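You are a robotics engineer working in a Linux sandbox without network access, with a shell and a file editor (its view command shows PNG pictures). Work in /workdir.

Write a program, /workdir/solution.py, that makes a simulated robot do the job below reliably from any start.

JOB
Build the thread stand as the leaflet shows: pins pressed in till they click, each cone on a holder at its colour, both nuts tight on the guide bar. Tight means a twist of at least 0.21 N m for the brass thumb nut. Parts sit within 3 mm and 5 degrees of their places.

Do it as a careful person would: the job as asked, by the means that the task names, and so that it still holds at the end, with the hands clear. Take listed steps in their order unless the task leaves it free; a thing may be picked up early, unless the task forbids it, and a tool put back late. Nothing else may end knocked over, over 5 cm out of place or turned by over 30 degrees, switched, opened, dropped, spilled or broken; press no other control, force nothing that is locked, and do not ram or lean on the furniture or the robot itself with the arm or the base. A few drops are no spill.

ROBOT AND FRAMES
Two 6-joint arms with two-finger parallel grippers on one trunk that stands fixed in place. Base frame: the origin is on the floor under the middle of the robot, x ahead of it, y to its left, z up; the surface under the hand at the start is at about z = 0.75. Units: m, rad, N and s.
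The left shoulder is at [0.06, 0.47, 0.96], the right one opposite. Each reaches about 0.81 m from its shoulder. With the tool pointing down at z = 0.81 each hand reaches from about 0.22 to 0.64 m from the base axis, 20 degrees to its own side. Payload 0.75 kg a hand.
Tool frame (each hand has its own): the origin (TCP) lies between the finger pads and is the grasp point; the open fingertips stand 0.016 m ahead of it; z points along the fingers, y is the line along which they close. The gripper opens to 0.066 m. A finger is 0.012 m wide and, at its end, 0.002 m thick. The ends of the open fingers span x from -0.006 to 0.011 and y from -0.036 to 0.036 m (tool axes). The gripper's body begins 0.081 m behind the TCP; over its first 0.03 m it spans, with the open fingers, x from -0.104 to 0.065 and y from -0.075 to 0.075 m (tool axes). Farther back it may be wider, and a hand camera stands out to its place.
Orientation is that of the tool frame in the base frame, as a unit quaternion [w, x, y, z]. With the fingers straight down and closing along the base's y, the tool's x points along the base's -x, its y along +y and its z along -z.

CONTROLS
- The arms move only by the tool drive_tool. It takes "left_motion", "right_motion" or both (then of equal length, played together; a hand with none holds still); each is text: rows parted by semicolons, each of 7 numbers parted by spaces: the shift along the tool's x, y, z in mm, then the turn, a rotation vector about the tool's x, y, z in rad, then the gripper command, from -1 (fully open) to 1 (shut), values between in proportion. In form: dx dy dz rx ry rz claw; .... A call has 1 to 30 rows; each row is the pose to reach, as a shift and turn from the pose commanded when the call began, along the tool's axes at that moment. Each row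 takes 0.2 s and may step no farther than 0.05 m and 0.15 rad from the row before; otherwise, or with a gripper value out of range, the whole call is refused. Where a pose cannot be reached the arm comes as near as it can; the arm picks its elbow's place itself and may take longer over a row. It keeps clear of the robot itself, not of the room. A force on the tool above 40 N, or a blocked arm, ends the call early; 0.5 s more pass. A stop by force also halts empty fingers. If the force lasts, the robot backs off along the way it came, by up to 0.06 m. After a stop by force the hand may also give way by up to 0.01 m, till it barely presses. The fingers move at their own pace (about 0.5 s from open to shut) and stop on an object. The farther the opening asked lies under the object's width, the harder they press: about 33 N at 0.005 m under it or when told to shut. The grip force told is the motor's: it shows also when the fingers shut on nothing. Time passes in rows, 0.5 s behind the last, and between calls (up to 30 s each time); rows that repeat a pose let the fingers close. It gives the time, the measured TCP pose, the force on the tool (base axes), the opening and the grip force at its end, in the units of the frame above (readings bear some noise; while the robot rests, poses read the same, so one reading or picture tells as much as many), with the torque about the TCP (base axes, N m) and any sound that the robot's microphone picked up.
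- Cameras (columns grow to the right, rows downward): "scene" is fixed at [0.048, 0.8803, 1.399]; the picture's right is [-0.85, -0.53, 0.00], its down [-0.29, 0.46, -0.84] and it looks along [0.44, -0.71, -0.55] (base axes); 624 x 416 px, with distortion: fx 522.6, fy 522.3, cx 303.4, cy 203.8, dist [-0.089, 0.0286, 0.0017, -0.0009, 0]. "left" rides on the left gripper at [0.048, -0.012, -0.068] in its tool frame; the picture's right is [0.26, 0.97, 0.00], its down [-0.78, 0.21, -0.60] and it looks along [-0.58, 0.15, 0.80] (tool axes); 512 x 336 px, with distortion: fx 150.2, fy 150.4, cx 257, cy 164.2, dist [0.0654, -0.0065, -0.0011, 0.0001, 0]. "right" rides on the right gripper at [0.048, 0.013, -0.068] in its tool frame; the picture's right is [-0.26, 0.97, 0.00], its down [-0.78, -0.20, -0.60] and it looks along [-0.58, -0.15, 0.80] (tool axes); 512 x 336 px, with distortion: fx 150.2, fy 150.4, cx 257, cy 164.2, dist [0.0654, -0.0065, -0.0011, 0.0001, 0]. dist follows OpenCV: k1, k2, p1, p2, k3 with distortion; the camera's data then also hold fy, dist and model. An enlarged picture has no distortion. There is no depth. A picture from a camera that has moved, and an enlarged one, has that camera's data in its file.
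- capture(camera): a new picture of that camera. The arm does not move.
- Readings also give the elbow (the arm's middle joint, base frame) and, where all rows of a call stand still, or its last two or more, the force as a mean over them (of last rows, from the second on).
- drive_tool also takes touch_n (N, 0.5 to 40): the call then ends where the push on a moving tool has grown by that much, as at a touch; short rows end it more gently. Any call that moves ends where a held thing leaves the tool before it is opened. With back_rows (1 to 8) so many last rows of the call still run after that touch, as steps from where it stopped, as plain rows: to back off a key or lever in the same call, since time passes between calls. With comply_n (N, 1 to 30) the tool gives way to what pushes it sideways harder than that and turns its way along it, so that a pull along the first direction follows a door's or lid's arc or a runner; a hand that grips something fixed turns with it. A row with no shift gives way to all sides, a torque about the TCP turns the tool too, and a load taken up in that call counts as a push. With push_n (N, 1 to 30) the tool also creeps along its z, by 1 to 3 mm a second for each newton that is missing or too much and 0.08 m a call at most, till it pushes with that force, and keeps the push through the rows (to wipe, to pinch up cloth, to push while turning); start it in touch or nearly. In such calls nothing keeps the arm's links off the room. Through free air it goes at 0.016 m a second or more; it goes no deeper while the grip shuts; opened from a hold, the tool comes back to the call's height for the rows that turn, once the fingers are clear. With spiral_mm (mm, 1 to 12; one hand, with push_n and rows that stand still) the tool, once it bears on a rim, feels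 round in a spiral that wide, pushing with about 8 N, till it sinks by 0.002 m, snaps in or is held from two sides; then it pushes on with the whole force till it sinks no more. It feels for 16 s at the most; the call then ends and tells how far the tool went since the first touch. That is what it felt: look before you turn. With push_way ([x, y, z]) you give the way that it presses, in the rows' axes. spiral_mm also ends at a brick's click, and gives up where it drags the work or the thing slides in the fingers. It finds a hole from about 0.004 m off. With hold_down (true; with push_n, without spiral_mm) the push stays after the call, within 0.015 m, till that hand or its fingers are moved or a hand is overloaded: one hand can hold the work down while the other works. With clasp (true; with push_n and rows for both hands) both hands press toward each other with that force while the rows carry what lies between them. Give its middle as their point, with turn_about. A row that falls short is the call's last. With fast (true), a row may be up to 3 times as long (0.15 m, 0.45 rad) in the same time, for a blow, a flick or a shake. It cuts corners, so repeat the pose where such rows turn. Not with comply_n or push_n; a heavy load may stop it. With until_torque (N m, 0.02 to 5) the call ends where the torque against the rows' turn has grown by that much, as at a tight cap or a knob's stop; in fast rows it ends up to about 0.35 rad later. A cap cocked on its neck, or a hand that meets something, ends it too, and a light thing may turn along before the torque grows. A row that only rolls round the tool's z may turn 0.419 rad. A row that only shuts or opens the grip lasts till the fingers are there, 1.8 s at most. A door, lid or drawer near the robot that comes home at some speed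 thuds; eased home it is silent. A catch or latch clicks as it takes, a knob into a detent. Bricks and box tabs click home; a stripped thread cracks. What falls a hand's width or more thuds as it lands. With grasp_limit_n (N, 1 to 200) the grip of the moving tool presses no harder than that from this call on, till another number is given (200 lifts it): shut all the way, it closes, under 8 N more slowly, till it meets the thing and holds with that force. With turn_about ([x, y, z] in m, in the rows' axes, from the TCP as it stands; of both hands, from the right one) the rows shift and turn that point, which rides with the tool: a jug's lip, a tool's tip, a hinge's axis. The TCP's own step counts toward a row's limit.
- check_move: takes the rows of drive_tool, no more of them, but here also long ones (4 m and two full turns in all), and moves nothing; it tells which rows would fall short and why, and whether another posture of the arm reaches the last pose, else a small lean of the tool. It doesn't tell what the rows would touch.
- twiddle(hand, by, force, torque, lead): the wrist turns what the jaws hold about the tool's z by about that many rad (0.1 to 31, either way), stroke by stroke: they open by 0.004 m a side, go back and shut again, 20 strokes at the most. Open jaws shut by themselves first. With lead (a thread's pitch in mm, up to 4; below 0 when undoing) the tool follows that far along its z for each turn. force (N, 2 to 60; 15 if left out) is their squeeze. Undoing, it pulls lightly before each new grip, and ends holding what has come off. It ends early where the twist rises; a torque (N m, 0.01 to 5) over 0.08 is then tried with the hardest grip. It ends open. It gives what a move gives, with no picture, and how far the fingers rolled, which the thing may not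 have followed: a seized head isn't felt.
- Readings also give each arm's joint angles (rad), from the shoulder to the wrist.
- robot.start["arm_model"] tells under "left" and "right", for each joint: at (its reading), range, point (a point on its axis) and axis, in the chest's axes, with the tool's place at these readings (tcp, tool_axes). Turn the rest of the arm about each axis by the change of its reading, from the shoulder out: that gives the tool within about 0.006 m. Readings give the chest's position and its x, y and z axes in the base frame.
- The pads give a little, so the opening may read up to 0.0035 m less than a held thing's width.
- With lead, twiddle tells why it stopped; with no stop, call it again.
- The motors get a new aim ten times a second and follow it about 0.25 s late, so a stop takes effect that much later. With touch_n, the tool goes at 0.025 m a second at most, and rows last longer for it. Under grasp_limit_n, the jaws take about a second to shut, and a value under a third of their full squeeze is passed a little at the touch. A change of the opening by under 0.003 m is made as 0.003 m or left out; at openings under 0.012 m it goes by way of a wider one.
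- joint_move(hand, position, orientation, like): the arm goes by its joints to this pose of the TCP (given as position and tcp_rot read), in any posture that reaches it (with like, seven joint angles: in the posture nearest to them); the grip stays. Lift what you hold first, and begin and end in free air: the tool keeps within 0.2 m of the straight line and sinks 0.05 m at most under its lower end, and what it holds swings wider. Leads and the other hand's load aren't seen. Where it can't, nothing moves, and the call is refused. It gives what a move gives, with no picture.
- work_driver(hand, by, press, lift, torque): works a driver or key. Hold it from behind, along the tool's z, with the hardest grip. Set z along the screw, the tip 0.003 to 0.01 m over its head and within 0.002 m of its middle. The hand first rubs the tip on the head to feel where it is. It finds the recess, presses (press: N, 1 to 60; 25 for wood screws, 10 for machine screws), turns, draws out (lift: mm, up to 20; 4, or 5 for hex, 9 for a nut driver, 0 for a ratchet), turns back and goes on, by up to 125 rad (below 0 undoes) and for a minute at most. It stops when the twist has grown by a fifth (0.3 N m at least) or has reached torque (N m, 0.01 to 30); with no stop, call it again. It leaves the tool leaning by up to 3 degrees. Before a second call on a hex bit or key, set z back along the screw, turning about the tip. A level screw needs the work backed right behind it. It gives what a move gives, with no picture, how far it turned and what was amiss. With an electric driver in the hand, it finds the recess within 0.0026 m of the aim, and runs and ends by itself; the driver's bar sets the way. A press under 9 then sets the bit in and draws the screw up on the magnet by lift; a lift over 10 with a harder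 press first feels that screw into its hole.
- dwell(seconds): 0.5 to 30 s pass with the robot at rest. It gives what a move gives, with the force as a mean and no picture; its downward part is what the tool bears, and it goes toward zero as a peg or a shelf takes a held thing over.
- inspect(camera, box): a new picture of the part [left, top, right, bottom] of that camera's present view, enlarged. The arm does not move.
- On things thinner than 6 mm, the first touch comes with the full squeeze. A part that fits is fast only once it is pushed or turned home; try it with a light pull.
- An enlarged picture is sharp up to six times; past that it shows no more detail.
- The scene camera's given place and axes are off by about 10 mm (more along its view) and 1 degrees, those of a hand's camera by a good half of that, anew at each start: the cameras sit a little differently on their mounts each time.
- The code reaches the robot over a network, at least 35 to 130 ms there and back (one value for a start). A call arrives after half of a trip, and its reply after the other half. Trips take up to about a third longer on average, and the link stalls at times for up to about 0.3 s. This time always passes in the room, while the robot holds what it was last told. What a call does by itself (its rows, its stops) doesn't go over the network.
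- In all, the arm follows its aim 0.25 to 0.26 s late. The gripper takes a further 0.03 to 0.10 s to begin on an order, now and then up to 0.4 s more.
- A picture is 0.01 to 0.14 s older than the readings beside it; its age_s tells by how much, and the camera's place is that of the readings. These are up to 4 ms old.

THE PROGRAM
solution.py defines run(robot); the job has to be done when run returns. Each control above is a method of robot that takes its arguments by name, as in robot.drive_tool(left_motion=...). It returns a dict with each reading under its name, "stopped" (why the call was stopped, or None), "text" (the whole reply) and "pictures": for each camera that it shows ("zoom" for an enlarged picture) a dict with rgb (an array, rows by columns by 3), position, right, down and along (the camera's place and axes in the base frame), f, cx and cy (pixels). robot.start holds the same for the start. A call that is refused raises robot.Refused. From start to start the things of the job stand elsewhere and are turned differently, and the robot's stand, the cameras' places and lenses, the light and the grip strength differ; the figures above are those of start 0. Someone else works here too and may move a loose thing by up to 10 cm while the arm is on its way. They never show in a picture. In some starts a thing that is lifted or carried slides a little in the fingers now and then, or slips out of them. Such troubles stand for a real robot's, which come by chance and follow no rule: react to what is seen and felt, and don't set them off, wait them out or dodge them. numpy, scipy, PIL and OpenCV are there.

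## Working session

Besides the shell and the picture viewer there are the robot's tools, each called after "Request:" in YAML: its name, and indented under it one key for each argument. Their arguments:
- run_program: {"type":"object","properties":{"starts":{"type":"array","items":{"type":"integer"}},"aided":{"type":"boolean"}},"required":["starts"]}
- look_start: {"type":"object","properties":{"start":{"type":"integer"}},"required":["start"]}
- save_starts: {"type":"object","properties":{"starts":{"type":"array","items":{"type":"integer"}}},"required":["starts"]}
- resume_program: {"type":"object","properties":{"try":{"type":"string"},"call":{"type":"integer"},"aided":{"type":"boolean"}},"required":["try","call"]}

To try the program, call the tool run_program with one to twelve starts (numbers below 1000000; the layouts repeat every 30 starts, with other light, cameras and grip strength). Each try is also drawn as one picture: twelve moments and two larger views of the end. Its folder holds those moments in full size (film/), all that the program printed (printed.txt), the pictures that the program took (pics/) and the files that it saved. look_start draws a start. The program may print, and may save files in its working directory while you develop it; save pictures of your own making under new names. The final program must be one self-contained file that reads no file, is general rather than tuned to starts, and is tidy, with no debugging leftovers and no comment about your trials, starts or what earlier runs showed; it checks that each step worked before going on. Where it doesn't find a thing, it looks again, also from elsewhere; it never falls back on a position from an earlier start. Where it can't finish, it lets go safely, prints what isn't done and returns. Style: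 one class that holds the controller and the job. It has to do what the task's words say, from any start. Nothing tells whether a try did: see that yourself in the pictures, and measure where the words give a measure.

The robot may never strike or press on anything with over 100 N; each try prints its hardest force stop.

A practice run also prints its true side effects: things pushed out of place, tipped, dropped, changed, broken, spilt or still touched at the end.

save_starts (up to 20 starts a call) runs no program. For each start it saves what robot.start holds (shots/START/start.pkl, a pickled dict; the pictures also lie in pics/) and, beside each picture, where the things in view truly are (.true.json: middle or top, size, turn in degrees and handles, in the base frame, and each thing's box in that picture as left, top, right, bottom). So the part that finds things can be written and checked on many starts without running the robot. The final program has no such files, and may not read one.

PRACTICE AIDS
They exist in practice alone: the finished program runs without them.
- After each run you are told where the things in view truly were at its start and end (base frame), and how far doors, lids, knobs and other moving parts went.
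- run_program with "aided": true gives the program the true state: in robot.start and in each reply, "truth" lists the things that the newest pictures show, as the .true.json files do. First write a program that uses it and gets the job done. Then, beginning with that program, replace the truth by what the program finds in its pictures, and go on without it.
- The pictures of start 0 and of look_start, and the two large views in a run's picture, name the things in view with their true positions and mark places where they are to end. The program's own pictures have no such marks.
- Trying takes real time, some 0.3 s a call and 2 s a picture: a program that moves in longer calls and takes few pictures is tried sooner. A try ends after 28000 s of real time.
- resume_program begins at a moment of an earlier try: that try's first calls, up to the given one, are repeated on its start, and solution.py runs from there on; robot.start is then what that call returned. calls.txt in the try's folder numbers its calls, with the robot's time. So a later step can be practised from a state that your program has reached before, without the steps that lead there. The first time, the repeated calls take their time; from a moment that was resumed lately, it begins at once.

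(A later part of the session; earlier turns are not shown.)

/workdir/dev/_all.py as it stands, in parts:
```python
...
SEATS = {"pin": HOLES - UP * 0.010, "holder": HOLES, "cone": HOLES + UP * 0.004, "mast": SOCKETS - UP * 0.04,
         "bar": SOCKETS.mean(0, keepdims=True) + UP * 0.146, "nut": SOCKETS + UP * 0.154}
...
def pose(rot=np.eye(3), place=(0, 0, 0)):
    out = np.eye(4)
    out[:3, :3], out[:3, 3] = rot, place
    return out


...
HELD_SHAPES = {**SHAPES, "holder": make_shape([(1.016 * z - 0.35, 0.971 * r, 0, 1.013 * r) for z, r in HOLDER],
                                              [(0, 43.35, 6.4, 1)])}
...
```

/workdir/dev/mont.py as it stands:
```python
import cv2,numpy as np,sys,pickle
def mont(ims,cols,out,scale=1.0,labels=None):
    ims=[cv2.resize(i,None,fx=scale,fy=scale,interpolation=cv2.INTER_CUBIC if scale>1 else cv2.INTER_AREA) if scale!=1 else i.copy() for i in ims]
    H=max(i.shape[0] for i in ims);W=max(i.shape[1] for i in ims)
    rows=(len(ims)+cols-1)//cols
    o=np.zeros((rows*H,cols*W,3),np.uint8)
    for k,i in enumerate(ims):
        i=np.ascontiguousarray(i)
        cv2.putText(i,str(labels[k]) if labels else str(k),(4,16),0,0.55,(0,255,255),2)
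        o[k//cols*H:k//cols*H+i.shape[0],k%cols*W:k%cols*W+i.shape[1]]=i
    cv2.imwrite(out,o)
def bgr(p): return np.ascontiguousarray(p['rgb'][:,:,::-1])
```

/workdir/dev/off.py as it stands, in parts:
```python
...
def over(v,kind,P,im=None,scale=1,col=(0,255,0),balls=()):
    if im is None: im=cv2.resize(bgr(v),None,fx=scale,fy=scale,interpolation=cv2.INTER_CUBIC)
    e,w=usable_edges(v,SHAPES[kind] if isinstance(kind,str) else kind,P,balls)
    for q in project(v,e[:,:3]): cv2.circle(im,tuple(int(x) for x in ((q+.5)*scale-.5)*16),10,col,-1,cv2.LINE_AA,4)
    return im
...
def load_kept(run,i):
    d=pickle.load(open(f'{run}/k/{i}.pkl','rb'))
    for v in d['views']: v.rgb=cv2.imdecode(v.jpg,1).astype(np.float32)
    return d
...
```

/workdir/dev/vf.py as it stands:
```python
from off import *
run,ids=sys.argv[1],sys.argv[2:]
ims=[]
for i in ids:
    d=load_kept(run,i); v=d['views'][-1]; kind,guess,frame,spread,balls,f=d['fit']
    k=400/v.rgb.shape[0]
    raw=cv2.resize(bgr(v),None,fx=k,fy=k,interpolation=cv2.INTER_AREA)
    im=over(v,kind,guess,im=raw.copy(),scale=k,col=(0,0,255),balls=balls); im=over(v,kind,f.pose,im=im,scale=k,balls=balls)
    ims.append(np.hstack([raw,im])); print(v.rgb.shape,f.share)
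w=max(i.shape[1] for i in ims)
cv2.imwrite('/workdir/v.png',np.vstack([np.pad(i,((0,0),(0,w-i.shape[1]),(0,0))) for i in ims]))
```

Request:
run_program:
  starts: [332,338,339,340,342,345]

```text
start 332: the program ran to its end; ended at 1104 s after 792 calls; force stops 0; side effects: none; picture: runs/073_start332/film.png
truly, at the start (base frame, m): thread stand base middle [0.521, -0.021, 0.778], turned -91.0 degrees; cone holder middle [0.34, 0.225, 0.779], turned -90.0 degrees; red thread cone middle [0.466, 0.386, 0.807], turned -81.0 degrees; cone holder middle [0.42, 0.225, 0.779], turned -90.0 degrees; yellow thread cone middle [0.34, 0.315, 0.811], turned -90.0 degrees; cone holder middle [0.5, 0.225, 0.779], turned -90.0 degrees; green thread cone middle [0.639, 0.274, 0.808], turned 175.0 degrees; cone holder middle [0.581, 0.182, 0.779], turned -172.0 degrees; blue thread cone middle [0.35, 0.434, 0.803], turned 18.0 degrees; square mast middle [0.431, -0.425, 0.861], turned -89.0 degrees; square mast middle [0.431, -0.489, 0.861], turned -89.0 degrees; thread guide bar middle [0.324, -0.362, 0.772], turned -89.0 degrees; spool pin middle [0.429, -0.229, 0.8], turned -89.0 degrees; spool pin middle [0.429, -0.274, 0.8], turned -89.0 degrees; spool pin middle [0.43, -0.319, 0.8], turned -89.0 degrees; spool pin middle [0.43, -0.364, 0.8], turned -89.0 degrees
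truly, at the end (base frame, m): thread stand base middle [0.342, -0.029, 0.778], turned -92.0 degrees; cone holder middle [0.333, 0.08, 0.787], turned -124.0 degrees; red thread cone middle [0.334, 0.08, 0.823], turned 152.0 degrees; cone holder middle [0.33, 0.008, 0.787], turned -130.0 degrees; yellow thread cone middle [0.33, 0.008, 0.823], turned -129.0 degrees; cone holder middle [0.327, -0.064, 0.787], turned -129.0 degrees; green thread cone middle [0.328, -0.064, 0.823], turned 142.0 degrees; cone holder middle [0.325, -0.136, 0.787], turned 99.0 degrees; blue thread cone middle [0.326, -0.136, 0.823], turned 59.0 degrees; square mast middle [0.384, -0.165, 0.869], turned -3.0 degrees; square mast middle [0.393, 0.104, 0.869], turned -93.0 degrees; thread guide bar middle [0.389, -0.031, 0.956], turned 88.0 degrees; brass thumb nut middle [0.393, 0.104, 0.968], turned -177.0 degrees; brass thumb nut middle [0.384, -0.165, 0.968], turned 148.0 degrees; mast board middle [0.379, -0.361, 0.768], turned -90.0 degrees; thread cone board middle [0.46, 0.27, 0.754], turned -90.0 degrees
778 c587 !! Setback a nut is not where it was
done [4, 4, 4, 2, 1, 2] wall 1660 cpu 56 sim 1104.5

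start 338: the program ran to its end; ended at 1362 s after 907 calls; force stops 5, the hardest at 45 N; side effects: none; picture: runs/073_start338/film.png
truly, at the start (base frame, m): thread stand base middle [0.461, -0.054, 0.778], turned 84.0 degrees; cone holder middle [0.34, 0.175, 0.779], turned -90.0 degrees; red thread cone middle [0.51, 0.372, 0.803], turned 111.0 degrees; cone holder middle [0.42, 0.175, 0.779], turned -90.0 degrees; yellow thread cone middle [0.34, 0.265, 0.811], turned -90.0 degrees; cone holder middle [0.5, 0.175, 0.779], turned -90.0 degrees; green thread cone middle [0.598, 0.264, 0.811], turned -168.0 degrees; cone holder middle [0.58, 0.175, 0.779], turned -90.0 degrees; blue thread cone middle [0.42, 0.265, 0.811], turned -90.0 degrees; square mast middle [0.429, -0.473, 0.861], turned -82.0 degrees; square mast middle [0.438, -0.537, 0.861], turned -82.0 degrees; thread guide bar middle [0.315, -0.425, 0.772], turned -82.0 degrees; spool pin middle [0.401, -0.279, 0.8], turned -82.0 degrees; spool pin middle [0.407, -0.324, 0.8], turned -82.0 degrees; spool pin middle [0.414, -0.368, 0.8], turned -82.0 degrees; spool pin middle [0.42, -0.413, 0.8], turned -82.0 degrees
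truly, at the end (base frame, m): thread stand base middle [0.345, -0.07, 0.778], turned 91.0 degrees; cone holder middle [0.361, -0.177, 0.787], turned 5.0 degrees; red thread cone middle [0.362, -0.176, 0.823], turned 173.0 degrees; cone holder middle [0.358, -0.033, 0.787], turned 167.0 degrees; yellow thread cone middle [0.357, -0.105, 0.823], turned 149.0 degrees; cone holder middle [0.356, 0.039, 0.787], turned -162.0 degrees; green thread cone middle [0.358, -0.034, 0.823], turned 149.0 degrees; blue thread cone middle [0.356, 0.038, 0.823], turned -122.0 degrees; square mast middle [0.295, 0.064, 0.869], turned 90.0 degrees; square mast middle [0.301, -0.205, 0.869], turned -89.0 degrees; thread guide bar middle [0.298, -0.071, 0.956], turned -89.0 degrees; brass thumb nut middle [0.295, 0.064, 0.968], turned 159.0 degrees; brass thumb nut middle [0.301, -0.205, 0.968], turned -37.0 degrees; mast board middle [0.373, -0.415, 0.768], turned -82.0 degrees; thread cone board middle [0.46, 0.22, 0.754], turned -90.0 degrees
411 c276 !! Setback a move was cut short: stopped in row 2 (right hand): the force on the tool passed its limit at 40 N (the readings are from after the stop); the commanded pose is now the measured one
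530 c357 !! Setback a move was cut short: stopped in row 10 (left hand): the force on the tool passed its limit at 40 N (the readings are from after the stop); the commanded pose is now the measured one
545 c365 !! Setback a move was cut short: stopped in row 9 (left hand): the force on the tool passed its limit at 42 N (the readings are from after the stop); the commanded pose is now the measured one
564 c375 !! Setback a move was cut short: stopped in row 10 (left hand): the force on the tool passed its limit at 45 N (the readings are from after the stop); the commanded pose is now the measured one
574 c379 !! Setback a move was cut short: stopped in row 6 (left hand): the force on the tool passed its limit at 40 N (the readings are from after the stop); the commanded pose is now the measured one
581 c381 !! Setback the holder has slipped from the fingers
1149 c778 !! Setback a nut is not where it was
done [4, 4, 4, 2, 1, 2] wall 2039 cpu 65 sim 1362.1

start 339: the program ran to its end; ended at 1455 s after 1137 calls; force stops 0; side effects: none; picture: runs/073_start339/film.png
truly, at the start (base frame, m): thread stand base middle [0.433, -0.018, 0.778], turned -67.0 degrees; cone holder middle [0.29, 0.225, 0.779], turned -90.0 degrees; red thread cone middle [0.479, 0.436, 0.803], turned 170.0 degrees; cone holder middle [0.37, 0.225, 0.779], turned -90.0 degrees; yellow thread cone middle [0.29, 0.315, 0.811], turned -90.0 degrees; cone holder middle [0.45, 0.225, 0.779], turned -90.0 degrees; green thread cone middle [0.562, 0.321, 0.811], turned -179.0 degrees; cone holder middle [0.53, 0.225, 0.779], turned -90.0 degrees; blue thread cone middle [0.304, 0.416, 0.803], turned 127.0 degrees; square mast middle [0.375, -0.424, 0.861], turned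 -90.0 degrees; square mast middle [0.375, -0.488, 0.861], turned -90.0 degrees; thread guide bar middle [0.269, -0.36, 0.772], turned -90.0 degrees; spool pin middle [0.375, -0.228, 0.8], turned -90.0 degrees; spool pin middle [0.375, -0.273, 0.8], turned -90.0 degrees; spool pin middle [0.375, -0.318, 0.8], turned -90.0 degrees; spool pin middle [0.375, -0.363, 0.8], turned -90.0 degrees
truly, at the end (base frame, m): thread stand base middle [0.296, -0.036, 0.778], turned -90.0 degrees; cone holder middle [0.283, 0.072, 0.787], turned 132.0 degrees; red thread cone middle [0.283, 0.072, 0.823], turned 110.0 degrees; cone holder middle [0.283, 0.0, 0.787], turned -105.0 degrees; yellow thread cone middle [0.283, 0.0, 0.823], turned -123.0 degrees; cone holder middle [0.283, -0.072, 0.787], turned -128.0 degrees; green thread cone middle [0.283, -0.073, 0.823], turned 67.0 degrees; cone holder middle [0.283, -0.145, 0.787], turned -175.0 degrees; blue thread cone middle [0.284, -0.146, 0.823], turned 170.0 degrees; square mast middle [0.343, -0.171, 0.869], turned 0.0 degrees; square mast middle [0.343, 0.098, 0.869], turned -91.0 degrees; thread guide bar middle [0.342, -0.036, 0.956], turned -90.0 degrees; brass thumb nut middle [0.342, 0.098, 0.968], turned -178.0 degrees; brass thumb nut middle [0.342, -0.17, 0.968], turned 180.0 degrees; mast board middle [0.325, -0.36, 0.768], turned -90.0 degrees; thread cone board middle [0.407, 0.27, 0.754], turned -90.0 degrees
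323 c214 !! Setback a holder is not where it was
436 c304 !! Setback the fingers have missed a holder
441 c311 !! Setback a holder is not where it was
538 c384 !! Setback a move was cut short: stopped in row 1 (left hand): the held thing left the tool; the commanded pose is now the measured one
811 c612 !! Setback a mast does not go into its socket
893 c707 !! Setback a mast does not go into its socket
1057 c861 !! Setback a nut is not where it was
done [4, 4, 4, 2, 1, 2] wall 2271 cpu 70 sim 1455.0

start 340: the program ran to its end; ended at 1321 s after 955 calls; force stops 0; side effects: none; picture: runs/073_start340/film.png
truly, at the start (base frame, m): thread stand base middle [0.509, -0.06, 0.778], turned -106.0 degrees; cone holder middle [0.34, 0.175, 0.779], turned -90.0 degrees; red thread cone middle [0.49, 0.377, 0.803], turned -101.0 degrees; cone holder middle [0.42, 0.175, 0.779], turned -90.0 degrees; yellow thread cone middle [0.34, 0.265, 0.811], turned -90.0 degrees; cone holder middle [0.5, 0.175, 0.779], turned -90.0 degrees; green thread cone middle [0.604, 0.265, 0.811], turned -120.0 degrees; cone holder middle [0.58, 0.175, 0.779], turned -90.0 degrees; blue thread cone middle [0.42, 0.265, 0.811], turned -90.0 degrees; square mast middle [0.432, -0.482, 0.861], turned -92.0 degrees; square mast middle [0.43, -0.546, 0.861], turned -92.0 degrees; thread guide bar middle [0.329, -0.414, 0.772], turned -92.0 degrees; spool pin middle [0.441, -0.286, 0.8], turned -92.0 degrees; spool pin middle [0.439, -0.331, 0.8], turned -92.0 degrees; spool pin middle [0.437, -0.376, 0.8], turned -92.0 degrees; spool pin middle [0.435, -0.421, 0.8], turned -92.0 degrees
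truly, at the end (base frame, m): thread stand base middle [0.344, -0.064, 0.778], turned -90.0 degrees; cone holder middle [0.331, -0.172, 0.787], turned -9.0 degrees; red thread cone middle [0.331, 0.043, 0.823], turned -147.0 degrees; cone holder middle [0.331, 0.044, 0.787], turned -121.0 degrees; yellow thread cone middle [0.331, -0.029, 0.823], turned -152.0 degrees; cone holder middle [0.332, -0.029, 0.787], turned -119.0 degrees; green thread cone middle [0.331, -0.101, 0.823], turned -165.0 degrees; cone holder middle [0.331, -0.1, 0.787], turned -168.0 degrees; blue thread cone middle [0.331, -0.172, 0.823], turned 77.0 degrees; square mast middle [0.391, 0.071, 0.869], turned 90.0 degrees; square mast middle [0.391, -0.2, 0.869], turned -90.0 degrees; thread guide bar middle [0.39, -0.065, 0.956], turned -90.0 degrees; brass thumb nut middle [0.391, 0.071, 0.969], turned -132.0 degrees; brass thumb nut middle [0.39, -0.2, 0.969], turned 111.0 degrees; mast board middle [0.385, -0.416, 0.768], turned -92.0 degrees; thread cone board middle [0.46, 0.22, 0.754], turned -90.0 degrees
109 c50 !! Setback a move was cut short: stopped in row 12 (left hand): the held thing left the tool; the commanded pose is now the measured one
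154 c71 !! Setback the base is not where it was
205 c97 !! Setback a move was cut short: stopped in row 12 (left hand): the held thing left the tool; the commanded pose is now the measured one
1113 c803 !! Setback a nut is not where it was
done [4, 4, 4, 2, 1, 2] wall 2070 cpu 73 sim 1321.0

start 342: the program ran to its end; ended at 1190 s after 859 calls; force stops 1, the hardest at 40 N; side effects: none; picture: runs/073_start342/film.png
truly, at the start (base frame, m): thread stand base middle [0.509, -0.058, 0.778], turned -76.0 degrees; cone holder middle [0.34, 0.175, 0.779], turned -90.0 degrees; red thread cone middle [0.579, 0.402, 0.803], turned 161.0 degrees; cone holder middle [0.42, 0.175, 0.779], turned -90.0 degrees; yellow thread cone middle [0.34, 0.265, 0.811], turned -90.0 degrees; cone holder middle [0.524, 0.169, 0.779], turned -68.0 degrees; green thread cone middle [0.625, 0.309, 0.808], turned -88.0 degrees; cone holder middle [0.628, 0.17, 0.778], turned -158.0 degrees; blue thread cone middle [0.46, 0.346, 0.803], turned -110.0 degrees; square mast middle [0.411, -0.477, 0.861], turned -94.0 degrees; square mast middle [0.406, -0.541, 0.861], turned -94.0 degrees; thread guide bar middle [0.31, -0.406, 0.772], turned -94.0 degrees; spool pin middle [0.424, -0.281, 0.8], turned -94.0 degrees; spool pin middle [0.421, -0.326, 0.8], turned -94.0 degrees; spool pin middle [0.418, -0.371, 0.8], turned -94.0 degrees; spool pin middle [0.415, -0.416, 0.8], turned -94.0 degrees
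truly, at the end (base frame, m): thread stand base middle [0.37, -0.066, 0.778], turned -77.0 degrees; cone holder middle [0.382, -0.174, 0.787], turned 2.0 degrees; red thread cone middle [0.333, 0.038, 0.823], turned 115.0 degrees; cone holder middle [0.35, -0.034, 0.787], turned -90.0 degrees; yellow thread cone middle [0.348, -0.034, 0.823], turned -89.0 degrees; cone holder middle [0.366, -0.104, 0.787], turned -67.0 degrees; green thread cone middle [0.367, -0.105, 0.823], turned -175.0 degrees; cone holder middle [0.333, 0.036, 0.787], turned 71.0 degrees; blue thread cone middle [0.382, -0.173, 0.823], turned -82.0 degrees; square mast middle [0.386, 0.076, 0.869], turned 102.0 degrees; square mast middle [0.446, -0.188, 0.869], turned -78.0 degrees; thread guide bar middle [0.416, -0.056, 0.956], turned 103.0 degrees; brass thumb nut middle [0.386, 0.076, 0.968], turned -159.0 degrees; brass thumb nut middle [0.446, -0.188, 0.969], turned 163.0 degrees; mast board middle [0.366, -0.41, 0.768], turned -94.0 degrees; thread cone board middle [0.46, 0.22, 0.754], turned -90.0 degrees
383 c278 !! Setback a move was cut short: stopped in row 2 (right hand): the force on the tool passed its limit at 40 N (the readings are from after the stop); the commanded pose is now the measured one
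done [4, 4, 4, 2, 1, 2] wall 1942 cpu 61 sim 1190.4

start 345: the program ran to its end; ended at 1842 s after 1371 calls; force stops 0; side effects: none; picture: runs/073_start345/film.png
truly, at the start (base frame, m): thread stand base middle [0.363, 0.137, 0.778], turned -74.0 degrees; cone holder middle [0.24, 0.375, 0.779], turned -90.0 degrees; red thread cone middle [0.279, 0.569, 0.803], turned 6.0 degrees; cone holder middle [0.32, 0.375, 0.779], turned -90.0 degrees; yellow thread cone middle [0.24, 0.465, 0.811], turned -90.0 degrees; cone holder middle [0.4, 0.375, 0.779], turned -90.0 degrees; green thread cone middle [0.467, 0.562, 0.803], turned 11.0 degrees; cone holder middle [0.48, 0.375, 0.779], turned -90.0 degrees; blue thread cone middle [0.32, 0.465, 0.811], turned -90.0 degrees; square mast middle [0.359, -0.303, 0.861], turned -90.0 degrees; square mast middle [0.359, -0.367, 0.861], turned -90.0 degrees; thread guide bar middle [0.252, -0.239, 0.772], turned -90.0 degrees; spool pin middle [0.358, -0.107, 0.8], turned -90.0 degrees; spool pin middle [0.358, -0.152, 0.8], turned -90.0 degrees; spool pin middle [0.358, -0.197, 0.8], turned -90.0 degrees; spool pin middle [0.359, -0.242, 0.8], turned -90.0 degrees
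truly, at the end (base frame, m): thread stand base middle [0.259, 0.089, 0.778], turned -90.0 degrees; cone holder middle [0.246, 0.197, 0.787], turned -115.0 degrees; red thread cone middle [0.247, 0.196, 0.823], turned -73.0 degrees; cone holder middle [0.246, 0.125, 0.787], turned -68.0 degrees; yellow thread cone middle [0.245, 0.126, 0.823], turned -150.0 degrees; cone holder middle [0.245, 0.053, 0.787], turned -125.0 degrees; green thread cone middle [0.244, 0.053, 0.823], turned -67.0 degrees; cone holder middle [0.246, -0.019, 0.787], turned -130.0 degrees; blue thread cone middle [0.246, -0.02, 0.823], turned -166.0 degrees; square mast middle [0.306, 0.224, 0.869], turned 89.0 degrees; square mast middle [0.306, -0.047, 0.869], turned 180.0 degrees; thread guide bar middle [0.306, 0.089, 0.956], turned 90.0 degrees; brass thumb nut middle [0.306, 0.224, 0.968], turned -121.0 degrees; brass thumb nut middle [0.306, -0.047, 0.968], turned -48.0 degrees; thread cone board middle [0.36, 0.42, 0.754], turned -90.0 degrees; mast board middle [0.309, -0.239, 0.768], turned -90.0 degrees
276 c185 !! Setback a move was cut short: out of reach
282 c191 !! Setback a move was cut short: out of reach
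286 c193 !! Setback a move was cut short: out of reach
717 c554 !! Setback a mast does not come up with the fingers
891 c693 !! Setback the left arm does not reach [0.354 0.065 0.858]
899 c700 !! Setback a mast lies otherwise than it seemed
914 c708 !! Setback a mast lies otherwise than it seemed
950 c724 !! Setback the left arm does not reach [0.366 0.046 0.859]
1014 c763 !! Setback a mast is not where it was
1061 c779 !! Setback the left arm does not reach [0.366 0.176 0.827]
1115 c816 !! Setback a mast is not where it was
1537 c1119 !! Setback a nut does not come tight on the bar
done [4, 4, 4, 2, 1, 2] wall 3043 cpu 108 sim 1841.5
```

```bash
cd /workdir; L=runs/073_start338/log.txt; n=$(grep -n 'c276 !!' $L | cut -d: -f1); sed -n "$((n-12)),$((n+1))p" $L | cut -c1-150; echo; n=$(grep -n 'c357 !!' $L | cut -d: -f1); grep 'LEG' $L | sed -n 5,9p | cut -c1-170; sed -n "$((n-8)),$((n+45))p" $L | grep -v reply | cut -c1-140
```

```text
395 c264 ADVANCE pin 0
400 c265     travel right [0.361 -0.175 0.878] [120 -0 0] err [-0.0 0.9 -0.2] [-0.2 -0.0 0.1] F [0 0 2] gap 0.0317
400 c266       #87 base n 162 sh 0.94 mv [1.1 -0.4 -0.8 0.2 -0.2 0.0]
400 c267       #88 pin [362.7 -174.8 759.5] ax [-3.2 -0.2] yaw 152 sh 0.95 mv [-0.4 0.3 -0.7]
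402 c268     grip [360.9 -174.4 877.8] F [1 1 2] gap 0.0
403 c269     move err [0.2 -0.6 0.8] [0.1 -0.2 -0.1] F [0 1 3] gap 0.0
406 c271      press 9 lead [1.9 -1.1] err [0.2 -1.2 6.4] [-0.1 0.3 0.2] F [-5 -4 5] gap 0.0
407 c272      press 14 lead [1.8 -0.3] err [1.1 -1.0 6.6] [-0.1 0.2 0.1] F [-2 -1 8] gap 0.0
408 c273      press 19 lead [1.1 0.3] err [1.6 -0.5 6.5] [0.1 -0.1 0.0] F [-1 -1 10] gap 0.0
409 c274      press 24 lead [0.1 0.6] err [1.6 0.1 6.5] [-0.0 -0.2 -0.1] F [-1 -1 16] gap 0.0
410 c275      press 29 lead [-0.8 0.5] err [-1.5 -1.6 6.2] [-0.0 0.3 -0.2] F [4 2 16] gap 0.0
411 c276    reply drive_tool ['heard: snap', 'stopped in row 2 (right hand): the force on the tool passed its limit at 40 N (the readings are from aft
411 c276 !! Setback a move was cut short: stopped in row 2 (right hand): the force on the tool passed its limit at 40 N (the readings are from after t
411 c276   PRESS True err [-0.5 -0.5 2.7] [-0.5 0.3 0.2] F [2 1 0] gap 0.0

412 c278  LEG holder [337.8 176.6 758.4] ax [0.0 0.0] yaw 0 cost 7.3 right grasp 34 [75 35 0] to 0 [363.0 -175.1 765.2] ax [-0.2 -0.2] yaw 167
442 c300  LEG holder [578.3 180.5 758.5] ax [0.0 0.0] yaw 0 cost 5.6 left grasp 34 [15 25 -0] to 1 [359.7 -102.5 766.0] ax [-0.4 -0.3] yaw -58
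480 c325  LEG holder [498.0 179.4 758.6] ax [0.0 0.0] yaw 0 cost 3.3 left grasp 34 [-45 15 0] to 2 [358.9 -30.3 766.1] ax [0.0 -0.2] yaw -58
576 c380  LEG holder [499.5 179.6 760.3] ax [-0.3 -0.1] yaw 0 cost 3.3 left grasp 34 [-45 15 0] to 2 [358.8 -31.1 765.7] ax [-0.0 -0.1] yaw -58
621 c402  LEG holder [417.5 177.9 758.2] ax [0.0 0.0] yaw 0 cost 3.5 left grasp 34 [45 15 0] to 2 [358.8 -31.1 765.7] ax [-0.0 -0.1] yaw -58
519 c351    peck 1.7 err [0.5 -0.3 -1.7] [-0.3 -0.1 0.1] F [-1 0 8] gap 0.0343
519 c352       #123 holder [362.0 -33.3 834.8] ax [-2.2 3.5] yaw -58 sh 0.87 mv [0.6 -1.1 0.6]
523 c353    peck 0.7 err [1.2 -2.6 -0.7] [-1.0 -0.2 -0.1] F [-6 10 6] gap 0.0343
523 c354       #124 holder [360.1 -32.0 835.2] ax [-1.0 2.3] yaw -58 sh 0.90 mv [0.3 -0.4 0.1]
527 c355    peck 8.6 err [-0.6 1.8 -8.6] [-1.7 -1.3 0.1] F [-5 11 2] gap 0.0343
527 c356       #125 holder [363.7 -39.7 826.7] ax [-7.3 11.5] yaw -58 sh 0.41 mv [5.6 -7.8 -0.5]
527 c356       #126 holder [363.3 -38.4 829.8] ax [-16.7 24.1] yaw -59 sh 0.95 mv [5.2 -6.5 2.7]
530 c357 !! Setback a move was cut short: stopped in row 10 (left hand): the force on the tool passed its limit at 40 N (the readings are fr
532 c358     move err [-0.6 -0.6 8.5] [-0.8 -0.6 -0.1] F [8 -15 0] gap 0.037
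536 c359     travel left [0.365 -0.040 0.880] [-57 -33 -1] err [-1.7 -0.3 -3.2] [-28.4 -17.1 1.4] F [4 -5 -0] gap 0.037
536 c360       #127 base n 59 sh 0.81 mv [-0.2 -0.5 -0.7 0.1 0.1 0.0]
536 c361       #128 holder [362.6 -43.3 845.9] ax [-13.2 27.5] yaw -56 sh 0.37 mv [-4.1 3.0 0.2]
536 c361       #129 holder [373.2 -56.8 855.3] ax [-26.1 37.5] yaw -51 sh 0.43 mv [6.5 -10.5 9.7]
538 c362     move err [-2.8 4.9 -4.3] [-27.1 -16.6 1.3] F [-7 12 -1] gap 0.037
542 c363    peck 6.1 err [-0.9 1.7 -6.1] [-27.7 -16.7 1.5] F [-5 10 3] gap 0.037
542 c364       #130 holder [362.9 -41.1 829.6] ax [-12.3 26.2] yaw -57 sh 0.34 mv [-4.1 3.3 1.5]
542 c364       #131 holder [362.6 -41.0 831.8] ax [-13.5 26.2] yaw -55 sh 0.43 mv [-4.3 3.5 3.7]
545 c365 !! Setback a move was cut short: stopped in row 9 (left hand): the force on the tool passed its limit at 42 N (the readings are fro
547 c366     move err [-0.4 0.5 4.9] [-0.4 -0.2 0.2] F [7 -12 -0] gap 0.037
551 c367     travel left [0.365 -0.040 0.879] [-57 -33 -1] err [2.2 1.2 4.9] [-29.2 -17.3 1.8] F [-1 3 1] gap 0.037
551 c368       #132 base n 58 sh 0.85 mv [0.1 -0.3 -0.3 0.1 -0.0 -0.1]
551 c369       #133 holder [367.4 -42.8 853.3] ax [-13.5 26.7] yaw -57 sh 0.35 mv [-3.0 2.9 0.1]
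551 c369       #134 holder [366.4 -41.3 862.0] ax [-17.4 26.5] yaw -52 sh 0.40 mv [-4.1 4.4 8.8]
554 c370     move err [-1.8 6.0 -8.3] [-27.2 -16.5 1.8] F [-5 8 -1] gap 0.037
557 c371    peck 2.7 err [2.1 -0.4 -2.7] [-28.6 -17.3 1.5] F [2 -2 1] gap 0.037
557 c372       #135 holder [366.0 -43.8 834.9] ax [-13.8 28.3] yaw -56 sh 0.48 mv [-4.3 3.4 3.0]
557 c372       #136 holder [365.8 -42.3 839.3] ax [-15.9 26.3] yaw -54 sh 0.43 mv [-4.4 4.8 7.4]
561 c373    peck 6.5 err [-0.6 2.8 -6.5] [-27.8 -16.7 -0.0] F [-7 12 1] gap 0.0366
561 c374       #137 holder [365.2 -41.0 826.0] ax [-17.8 25.0] yaw -55 sh 0.38 mv [-0.2 -0.2 0.1]
561 c374       #138 holder [365.2 -40.4 829.0] ax [-14.1 25.5] yaw -59 sh 0.41 mv [-0.2 0.4 3.1]
564 c375 !! Setback a move was cut short: stopped in row 10 (left hand): the force on the tool passed its limit at 45 N (the readings are fr
566 c376     move err [0.1 -2.5 6.7] [-1.3 -0.7 0.0] F [8 -14 0] gap 0.038
572 c377     travel left [0.427 0.369 0.804] [-55 -32 3] err [-0.5 3.7 1.2] [0.3 0.3 0.5] F [-0 0 3] gap 0.038
572 c378       #139 holder [419.5 381.8 784.4] ax [3.3 -0.2] yaw -58 sh 0.41 mv [0.2 -1.9 3.2]
572 c378       #140 holder [420.1 381.2 787.1] ax [2.7 -1.3] yaw -58 sh 0.45 mv [0.9 -2.5 5.8]
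574 c379 !! Setback a move was cut short: stopped in row 6 (left hand): the force on the tool passed its limit at 40 N (the readings are fro
576 c380     move err [-2.8 0.1 2.3] [0.1 0.4 0.3] F [0 -0 -5] gap 0.038
576 c380 ADVANCE holder 2
576 c380  LEG holder [499.5 179.6 760.3] ax [-0.3 -0.1] yaw 0 cost 3.3 left grasp 34 [-45 15 0] to 2 [358.8 -31.1 765.7] ax [-0.0 -0.1] yaw 
581 c381 !! Setback the holder has slipped from the fingers
581 c381   LOSE holder grey None [499.5 179.6 760.3] ax [-0.3 -0.1] yaw 0
583 c382     grip [486.7 191.9 896.8] F [1 -1 2] gap 0.0657
585 c383     move err [-0.2 -0.5 2.7] [-0.1 -0.1 -0.2] F [1 -0 -4] gap 0.0657
586 c384     grip [486.6 191.2 980.3] F [0 -1 -3] gap 0.0657
590 c385     travel left [0.408 0.151 1.020] [36 17 0] err [2.1 1.6 1.2] [0.1 -0.0 0.3] F [-5 6 -3] gap 0.0657
594 c387     travel left [0.320 0.253 1.020] [-16 32 0] err [-1.4 -1.7 0.5] [-0.2 0.3 0.2] F [3 -4 1] gap 0.0657
597 c389     travel left [0.487 0.212 1.020] [-50 3 0] err [0.7 2.0 0.0] [-0.0 0.0 0.4] F [-8 6 -3] gap 0.0657
601 c391     travel left [0.517 0.275 1.020] [-102 17 0] err [-2.3 1.3 -2.8] [0.2 0.7 0.2] F [-6 1 -1] gap 0.0657
601 c392   FIND holder grey 141 []
602 c393     grip [514.9 276.8 1017.3] F [-6 2 -1] gap 0.0657
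```

```bash
cd /workdir; sed -n 88,222p src/b_arm.py
```

```text
        """Where the tool truly is."""
        return self.chain(arm, self.motor_angles(arm) + arm.offsets)[0]

    def lag(self, arm, angles, sense, push=0.0):
        """How far the joints rest from their aims after moving in the given senses, pushing down so hard."""
        tool, points, axes = self.chain(arm, angles)
        weights = [(7.85, (points[1] + points[2]) / 2, 2), (7.85, (points[2] + points[4]) / 2, 3),
                   (8.83, apply(tool, (0.005, 0, -0.11)), 6), (-push, tool[:3, 3], 6)]
        torque = np.zeros(6)
        for weight, centre, joints in weights:
            torque[:joints] += (axes * np.cross(centre - points, -weight * UP)).sum(1)[:joints]
        return SAG * torque - sense * (FRICTION + LOAD_FRICTION * np.abs(torque))

    # ---------------------------------------------------------------- motion

    def call(self, control, **arguments):
        reply = getattr(self.robot, control)(**arguments)
        if "left_position" in reply:
            self.reading = reply
            self.clicked |= "snap" in reply["text"]
        return reply

    def gap(self, arm):
        return self.reading[arm.hand + "_finger_gap"]

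    def grips(self, arm, kind):
        return 0.55 * KINDS[kind].width < self.gap(arm) < KINDS[kind].width + 0.011

    def force(self, arm):
        return np.array(self.reading.get(arm.hand + "_mean force") or self.reading[arm.hand + "_ft_force"])

    @staticmethod
    def rows(arm, twists, gap=None):
        claw = 1 - 2 * (arm.opening if gap is None else gap) / OPEN
        text = "; ".join(" ".join(f"{value:.5f}" for value in (*(row[:3] * 1000), *row[3:], claw)) for row in twists)
        return {arm.hand + "_motion": text}

    def guess_aim(self, arm):
        """Estimates the pose that is commanded from where the joints have come to rest."""
        angles = self.motor_angles(arm)
        arm.aim = self.chain(arm, angles - self.lag(arm, angles, arm.sense))[0]

    def lead(self, arm, path, pushes=None):
        """The poses to command for a path of true poses, leading each joint by its sag and friction."""
        if arm.aim is None:
            self.guess_aim(arm)
        angles, sense, steps = self.motor_angles(arm), arm.sense, []
        for target, push in zip(path, np.zeros(len(path)) if pushes is None else pushes):
            step = self.nearest(arm, target, angles) - angles
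            sense = np.clip(sense + step / 0.001, -1, 1)
            angles = angles + step
            steps.append(self.chain(arm, angles - self.lag(arm, angles, sense, push))[0])
        arm.sense = sense
        return steps

    def play(self, arms, aims, **options):
        """Commands a list of poses to each of the arms, in step."""
        queue = list(zip(*aims))
        while queue:
            rows = [np.zeros((len(arms), 6))]
            while queue and len(rows) <= 30:
                row = np.array([to_twist(inverse(arm.aim) @ aim) for arm, aim in zip(arms, queue[0])])
                if len(rows) > 1 and np.linalg.norm(row[:, 3:], axis=1).max() > 2.8:
                    break
                parts = np.ceil((np.linalg.norm((row - rows[-1]).reshape(-1, 2, 3), axis=2) / [0.049, 0.145]).max())
                rows.append(rows[-1] + (row - rows[-1]) / max(parts, 1))
                if parts <= 1:
                    queue.pop(0)
            motions = {}
            for arm, twists in zip(arms, np.swapaxes(rows[1:], 0, 1)):
                motions.update(self.rows(arm, twists))
                arm.aim = arm.aim @ from_twist(twists[-1])
            reply = self.call("drive_tool", **motions, **options)
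            if reply["stopped"] or "out of reach" in reply["text"]:
                for arm in arms:
                    arm.aim = None
                raise Setback(f"a move was cut short: {reply['stopped'] or 'out of reach'}")
            for arm in arms:
                if arm.held is not None and not self.grips(arm, arm.held.kind):
                    raise Setback(f"the {arm.held.kind} has slipped from the fingers")

    def follow(self, arm, path, pushes=None, **options):
        """Drives through true poses, one a row."""
        self.play([arm], [self.lead(arm, path, pushes)], **options)

    @staticmethod
    def line(start, target, step):
        turn = np.linalg.norm(rotvec(inverse(start) @ target))
        count = int(np.ceil(max(np.linalg.norm(target[:3, 3] - start[:3, 3]) / step, turn / 0.1) - 1e-3))
        return [blend(start, target, t) for t in eased(count + (count > 1))]

    def move(self, arm, *targets, step=0.035, **options):
        """Straight lines through the targets."""
        path = [self.tool(arm)]
        for target in targets:
            path += self.line(path[-1], target, step)
        self.follow(arm, path[1:] or path, **options)
        self.note_rest(arm)

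    def note_rest(self, arm):
        """After a move through free air, draws the tracked aim towards what the joints show."""
        if self.force(arm)[2] > 7:
            return
        tracked = arm.aim
        self.guess_aim(arm)
        far = np.abs(to_twist(inverse(tracked) @ arm.aim) / [1, 1, 1, 3, 3, 3]).max() > 0.008
        arm.aim = blend(tracked, arm.aim, 1.0 if far else 0.3)

    def grip(self, arm, gap, force=200):
        """Opens or shuts the fingers to a gap, pressing no harder than force."""
        arm.opening = gap
        self.call("drive_tool", **self.rows(arm, [np.zeros(6)] * 3), grasp_limit_n=force)

    def wound(self, arm):
        """How far the last joint is turned about the tool's z."""
        return -arm.side * self.motor_angles(arm)[5]

    def roll(self, arm, turn, **options):
        """Turns the last joint alone. Returns whether the turn was stopped."""
        if arm.aim is None:
            self.guess_aim(arm)
        twists = np.linspace(np.zeros(6), [0, 0, 0, 0, 0, turn], int(abs(turn) / 0.4) + 2)[1:]
        reply = self.call("drive_tool", **self.rows(arm, twists), **options)
        arm.aim = self.read_tool(arm.hand) if reply["stopped"] else arm.aim @ from_twist(twists[-1])
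        if "out of reach" in reply["text"]:
            arm.aim = None
            raise Setback("the hand cannot turn here")
        return bool(reply["stopped"])

    # ---------------------------------------------------------------- pictures

    def camera(self, arm, angles, offsets=None, mount=None):
        offsets, mount = (arm.offsets, arm.mount) if offsets is None else (offsets, mount)
        return self.chain(arm, angles + offsets)[0] @ from_twist(mount) @ arm.nominal_mount
```

```bash
cd /workdir; L=runs/073_start338/log.txt; sed -n '/c325  LEG/,/c352 /p' $L | grep -v 'move err' | cut -c1-140; cd dev; grep -o '#1[01][0-9] holder' ../$L | head -0; python3 vf.py ../runs/073_start338 117 121 >/dev/null
```

```text
480 c325  LEG holder [498.0 179.4 758.6] ax [0.0 0.0] yaw 0 cost 3.3 left grasp 34 [-45 15 0] to 2 [358.9 -30.3 766.1] ax [0.0 -0.2] yaw -58
485 c326     travel left [0.486 0.191 0.896] [-45 15 0] err [-1.8 0.9 0.4] [0.2 0.4 -0.0] F [8 -4 -1] gap 0.0558
485 c328       #111 holder [499.5 179.5 760.9] ax [-0.3 -0.1] yaw 0 sh 0.90 mv [1.5 0.1 2.3]
485 c328       #112 holder [499.5 179.5 760.9] ax [-0.3 -0.2] yaw 0 sh 0.91 mv [1.5 0.1 2.3]
486 c330       #113 holder [499.5 179.6 760.3] ax [-0.3 -0.1] yaw 0 sh 0.91 mv [-0.0 0.1 -0.6]
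486 c330       #114 holder [499.5 179.6 760.3] ax [-0.2 -0.2] yaw 2 sh 0.90 mv [-0.0 0.1 -0.6]
492 c334     grip [497.0 180.1 793.5] F [7 -4 -1] gap 0.0343
493 c336       #115 holder [498.3 178.5 791.0] ax [-0.6 -0.4] yaw -45 sh 0.94 mv [0.9 -0.7 -0.6]
497 c337     travel left [0.358 -0.029 0.884] [-58 15 0] err [0.4 -1.4 -0.3] [-0.0 0.1 0.1] F [-0 -2 1] gap 0.0343
497 c338       #116 base n 53 sh 1.00 mv [0.2 -0.3 -0.1 0.0 0.0 -0.0]
497 c339       #117 holder [359.5 -32.3 848.9] ax [-0.0 -0.2] yaw -57 sh 0.88 mv [0.3 -0.3 -0.9]
502 c341    peck 1.8 err [2.9 -0.3 -1.8] [-0.4 -0.6 -0.3] F [2 -3 9] gap 0.0343
502 c342       #118 holder [361.9 -31.2 835.1] ax [-0.5 0.4] yaw -58 sh 0.88 mv [-0.4 -0.0 1.0]
505 c343    peck 1.5 err [0.0 -1.5 -1.5] [-0.6 -0.2 -0.1] F [-2 4 8] gap 0.0343
505 c344       #119 holder [359.7 -33.4 834.3] ax [-3.4 5.9] yaw -58 sh 0.93 mv [1.2 -1.5 -0.0]
509 c345    peck 0.9 err [0.5 -2.0 -0.9] [-0.6 -0.7 0.0] F [2 -5 12] gap 0.0343
509 c346       #120 holder [360.3 -34.6 834.8] ax [-0.8 1.0] yaw -58 sh 0.92 mv [0.2 -0.4 -0.2]
512 c347    peck 0.8 err [2.5 -1.1 -0.8] [-0.7 -0.4 0.3] F [3 -5 12] gap 0.0343
512 c348       #121 holder [362.8 -30.7 835.6] ax [-0.4 0.6] yaw -58 sh 0.89 mv [0.1 0.2 0.5]
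516 c349    peck 1.2 err [1.2 -1.3 -1.2] [-0.4 -0.4 0.2] F [3 -4 11] gap 0.0343
516 c350       #122 holder [359.6 -34.1 834.2] ax [-4.0 6.0] yaw -58 sh 0.90 mv [0.9 -1.6 -0.5]
519 c351    peck 1.7 err [0.5 -0.3 -1.7] [-0.3 -0.1 0.1] F [-1 0 8] gap 0.0343
519 c352       #123 holder [362.0 -33.3 834.8] ax [-2.2 3.5] yaw -58 sh 0.87 mv [0.6 -1.1 0.6]
```

```bash
cd /workdir; L=runs/073_start338/log.txt; grep ' peck ' $L | awk '{printf "%s:%s ", $2,$4}' | cut -c1-900; echo; sed -n '/c402  LEG/,/SITS/p' $L | grep '#' | cut -c1-120; cd dev; cat > t4.py <<'E'
from off import *
run='../runs/073_start338'
base=load_kept(run,116)['base'][-1].pose; ims=[]
d=load_kept(run,116); v=d['views'][0]
im=over(v,'pin',base@pose(place=SEATS['pin'][2]),scale=3); ims.append(im[0:500,450:1150])
d=load_kept(run,117); v=d['views'][0]
im=over(v,'pin',base@pose(place=SEATS['pin'][2]),scale=1.5); im=over(v,HELD_SHAPES['holder'],d['fit'][-1].pose,im=im,scale=1.5,col=(0,0,255)); ims.append(np.pad(im,((0,2),(0,0),(0,0)))[:500])
cv2.imwrite('/workdir/v.png',np.hstack(ims))
E
python3 t4.py
```

```text
c86:2.3 c133:1.9 c136:1.5 c139:-0.3 c142:1.9 c190:-0.3 c193:2.0 c240:-0.4 c243:-0.5 c246:1.1 c249:1.8 c292:7.5 c318:8.2 c341:1.8 c343:1.5 c345:0.9 c347:0.8 c349:1.2 c351:1.7 c353:0.7 c355:8.6 c363:6.1 c371:2.7 c373:6.5 c418:0.2 c420:0.2 c422:-0.9 c424:0.8 c426:7.9 c447:7.1 c467:15.6 c496:8.9 c523:8.5 c547:7.6 c658:7.7 c688:5.7 c808:7.0 

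628 c405       #143 holder [418.6 178.0 760.1] ax [-0.4 -0.2] yaw 0 sh 0.95 mv [1.1 0.1 1.9]
628 c405       #144 holder [418.6 178.0 760.1] ax [-0.4 -0.2] yaw 2 sh 0.93 mv [1.1 0.1 1.9]
630 c407       #145 holder [418.7 178.6 760.1] ax [-0.4 -0.2] yaw 0 sh 0.92 mv [0.0 0.5 -0.0]
630 c407       #146 holder [418.7 178.6 760.1] ax [-0.4 -0.2] yaw 4 sh 0.91 mv [0.0 0.6 -0.0]
637 c413       #147 holder [420.5 177.2 789.5] ax [-0.7 -0.0] yaw 45 sh 0.93 mv [-0.5 1.4 -0.8]
644 c415       #148 base n 54 sh 0.92 mv [-0.1 0.5 0.1 0.1 0.0 0.0]
644 c416       #149 holder [356.0 -33.3 847.0] ax [0.0 0.1] yaw -58 sh 0.92 mv [-1.1 -0.9 -0.9]
648 c419       #150 holder [362.5 -33.9 836.4] ax [-3.7 5.8] yaw -57 sh 0.90 mv [1.1 -1.6 0.6]
652 c421       #151 holder [360.9 -32.9 836.1] ax [-4.6 7.5] yaw -58 sh 0.85 mv [1.3 -2.3 0.3]
656 c423       #152 holder [359.5 -33.2 837.3] ax [-1.4 2.4] yaw -59 sh 0.84 mv [0.4 -0.6 0.3]
659 c425       #153 holder [363.5 -35.6 835.0] ax [-5.9 10.0] yaw -59 sh 0.93 mv [2.0 -2.8 -0.2]
663 c427       #154 holder [360.6 -36.6 828.8] ax [-10.5 16.7] yaw -57 sh 0.94 mv [1.5 -2.8 1.4]
670 c432       #155 base n 128 sh 1.00 mv [0.1 -0.3 -0.0 0.2 0.0 0.0]
670 c433       #156 holder [359.6 -30.7 766.3] ax [-0.3 -0.2] yaw -58 sh 0.86 mv [0.8 0.1 0.4]
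670 c433       #157 holder [359.6 -30.8 766.2] ax [-0.3 -0.2] yaw -57 sh 0.85 mv [0.8 0.1 0.3]
```

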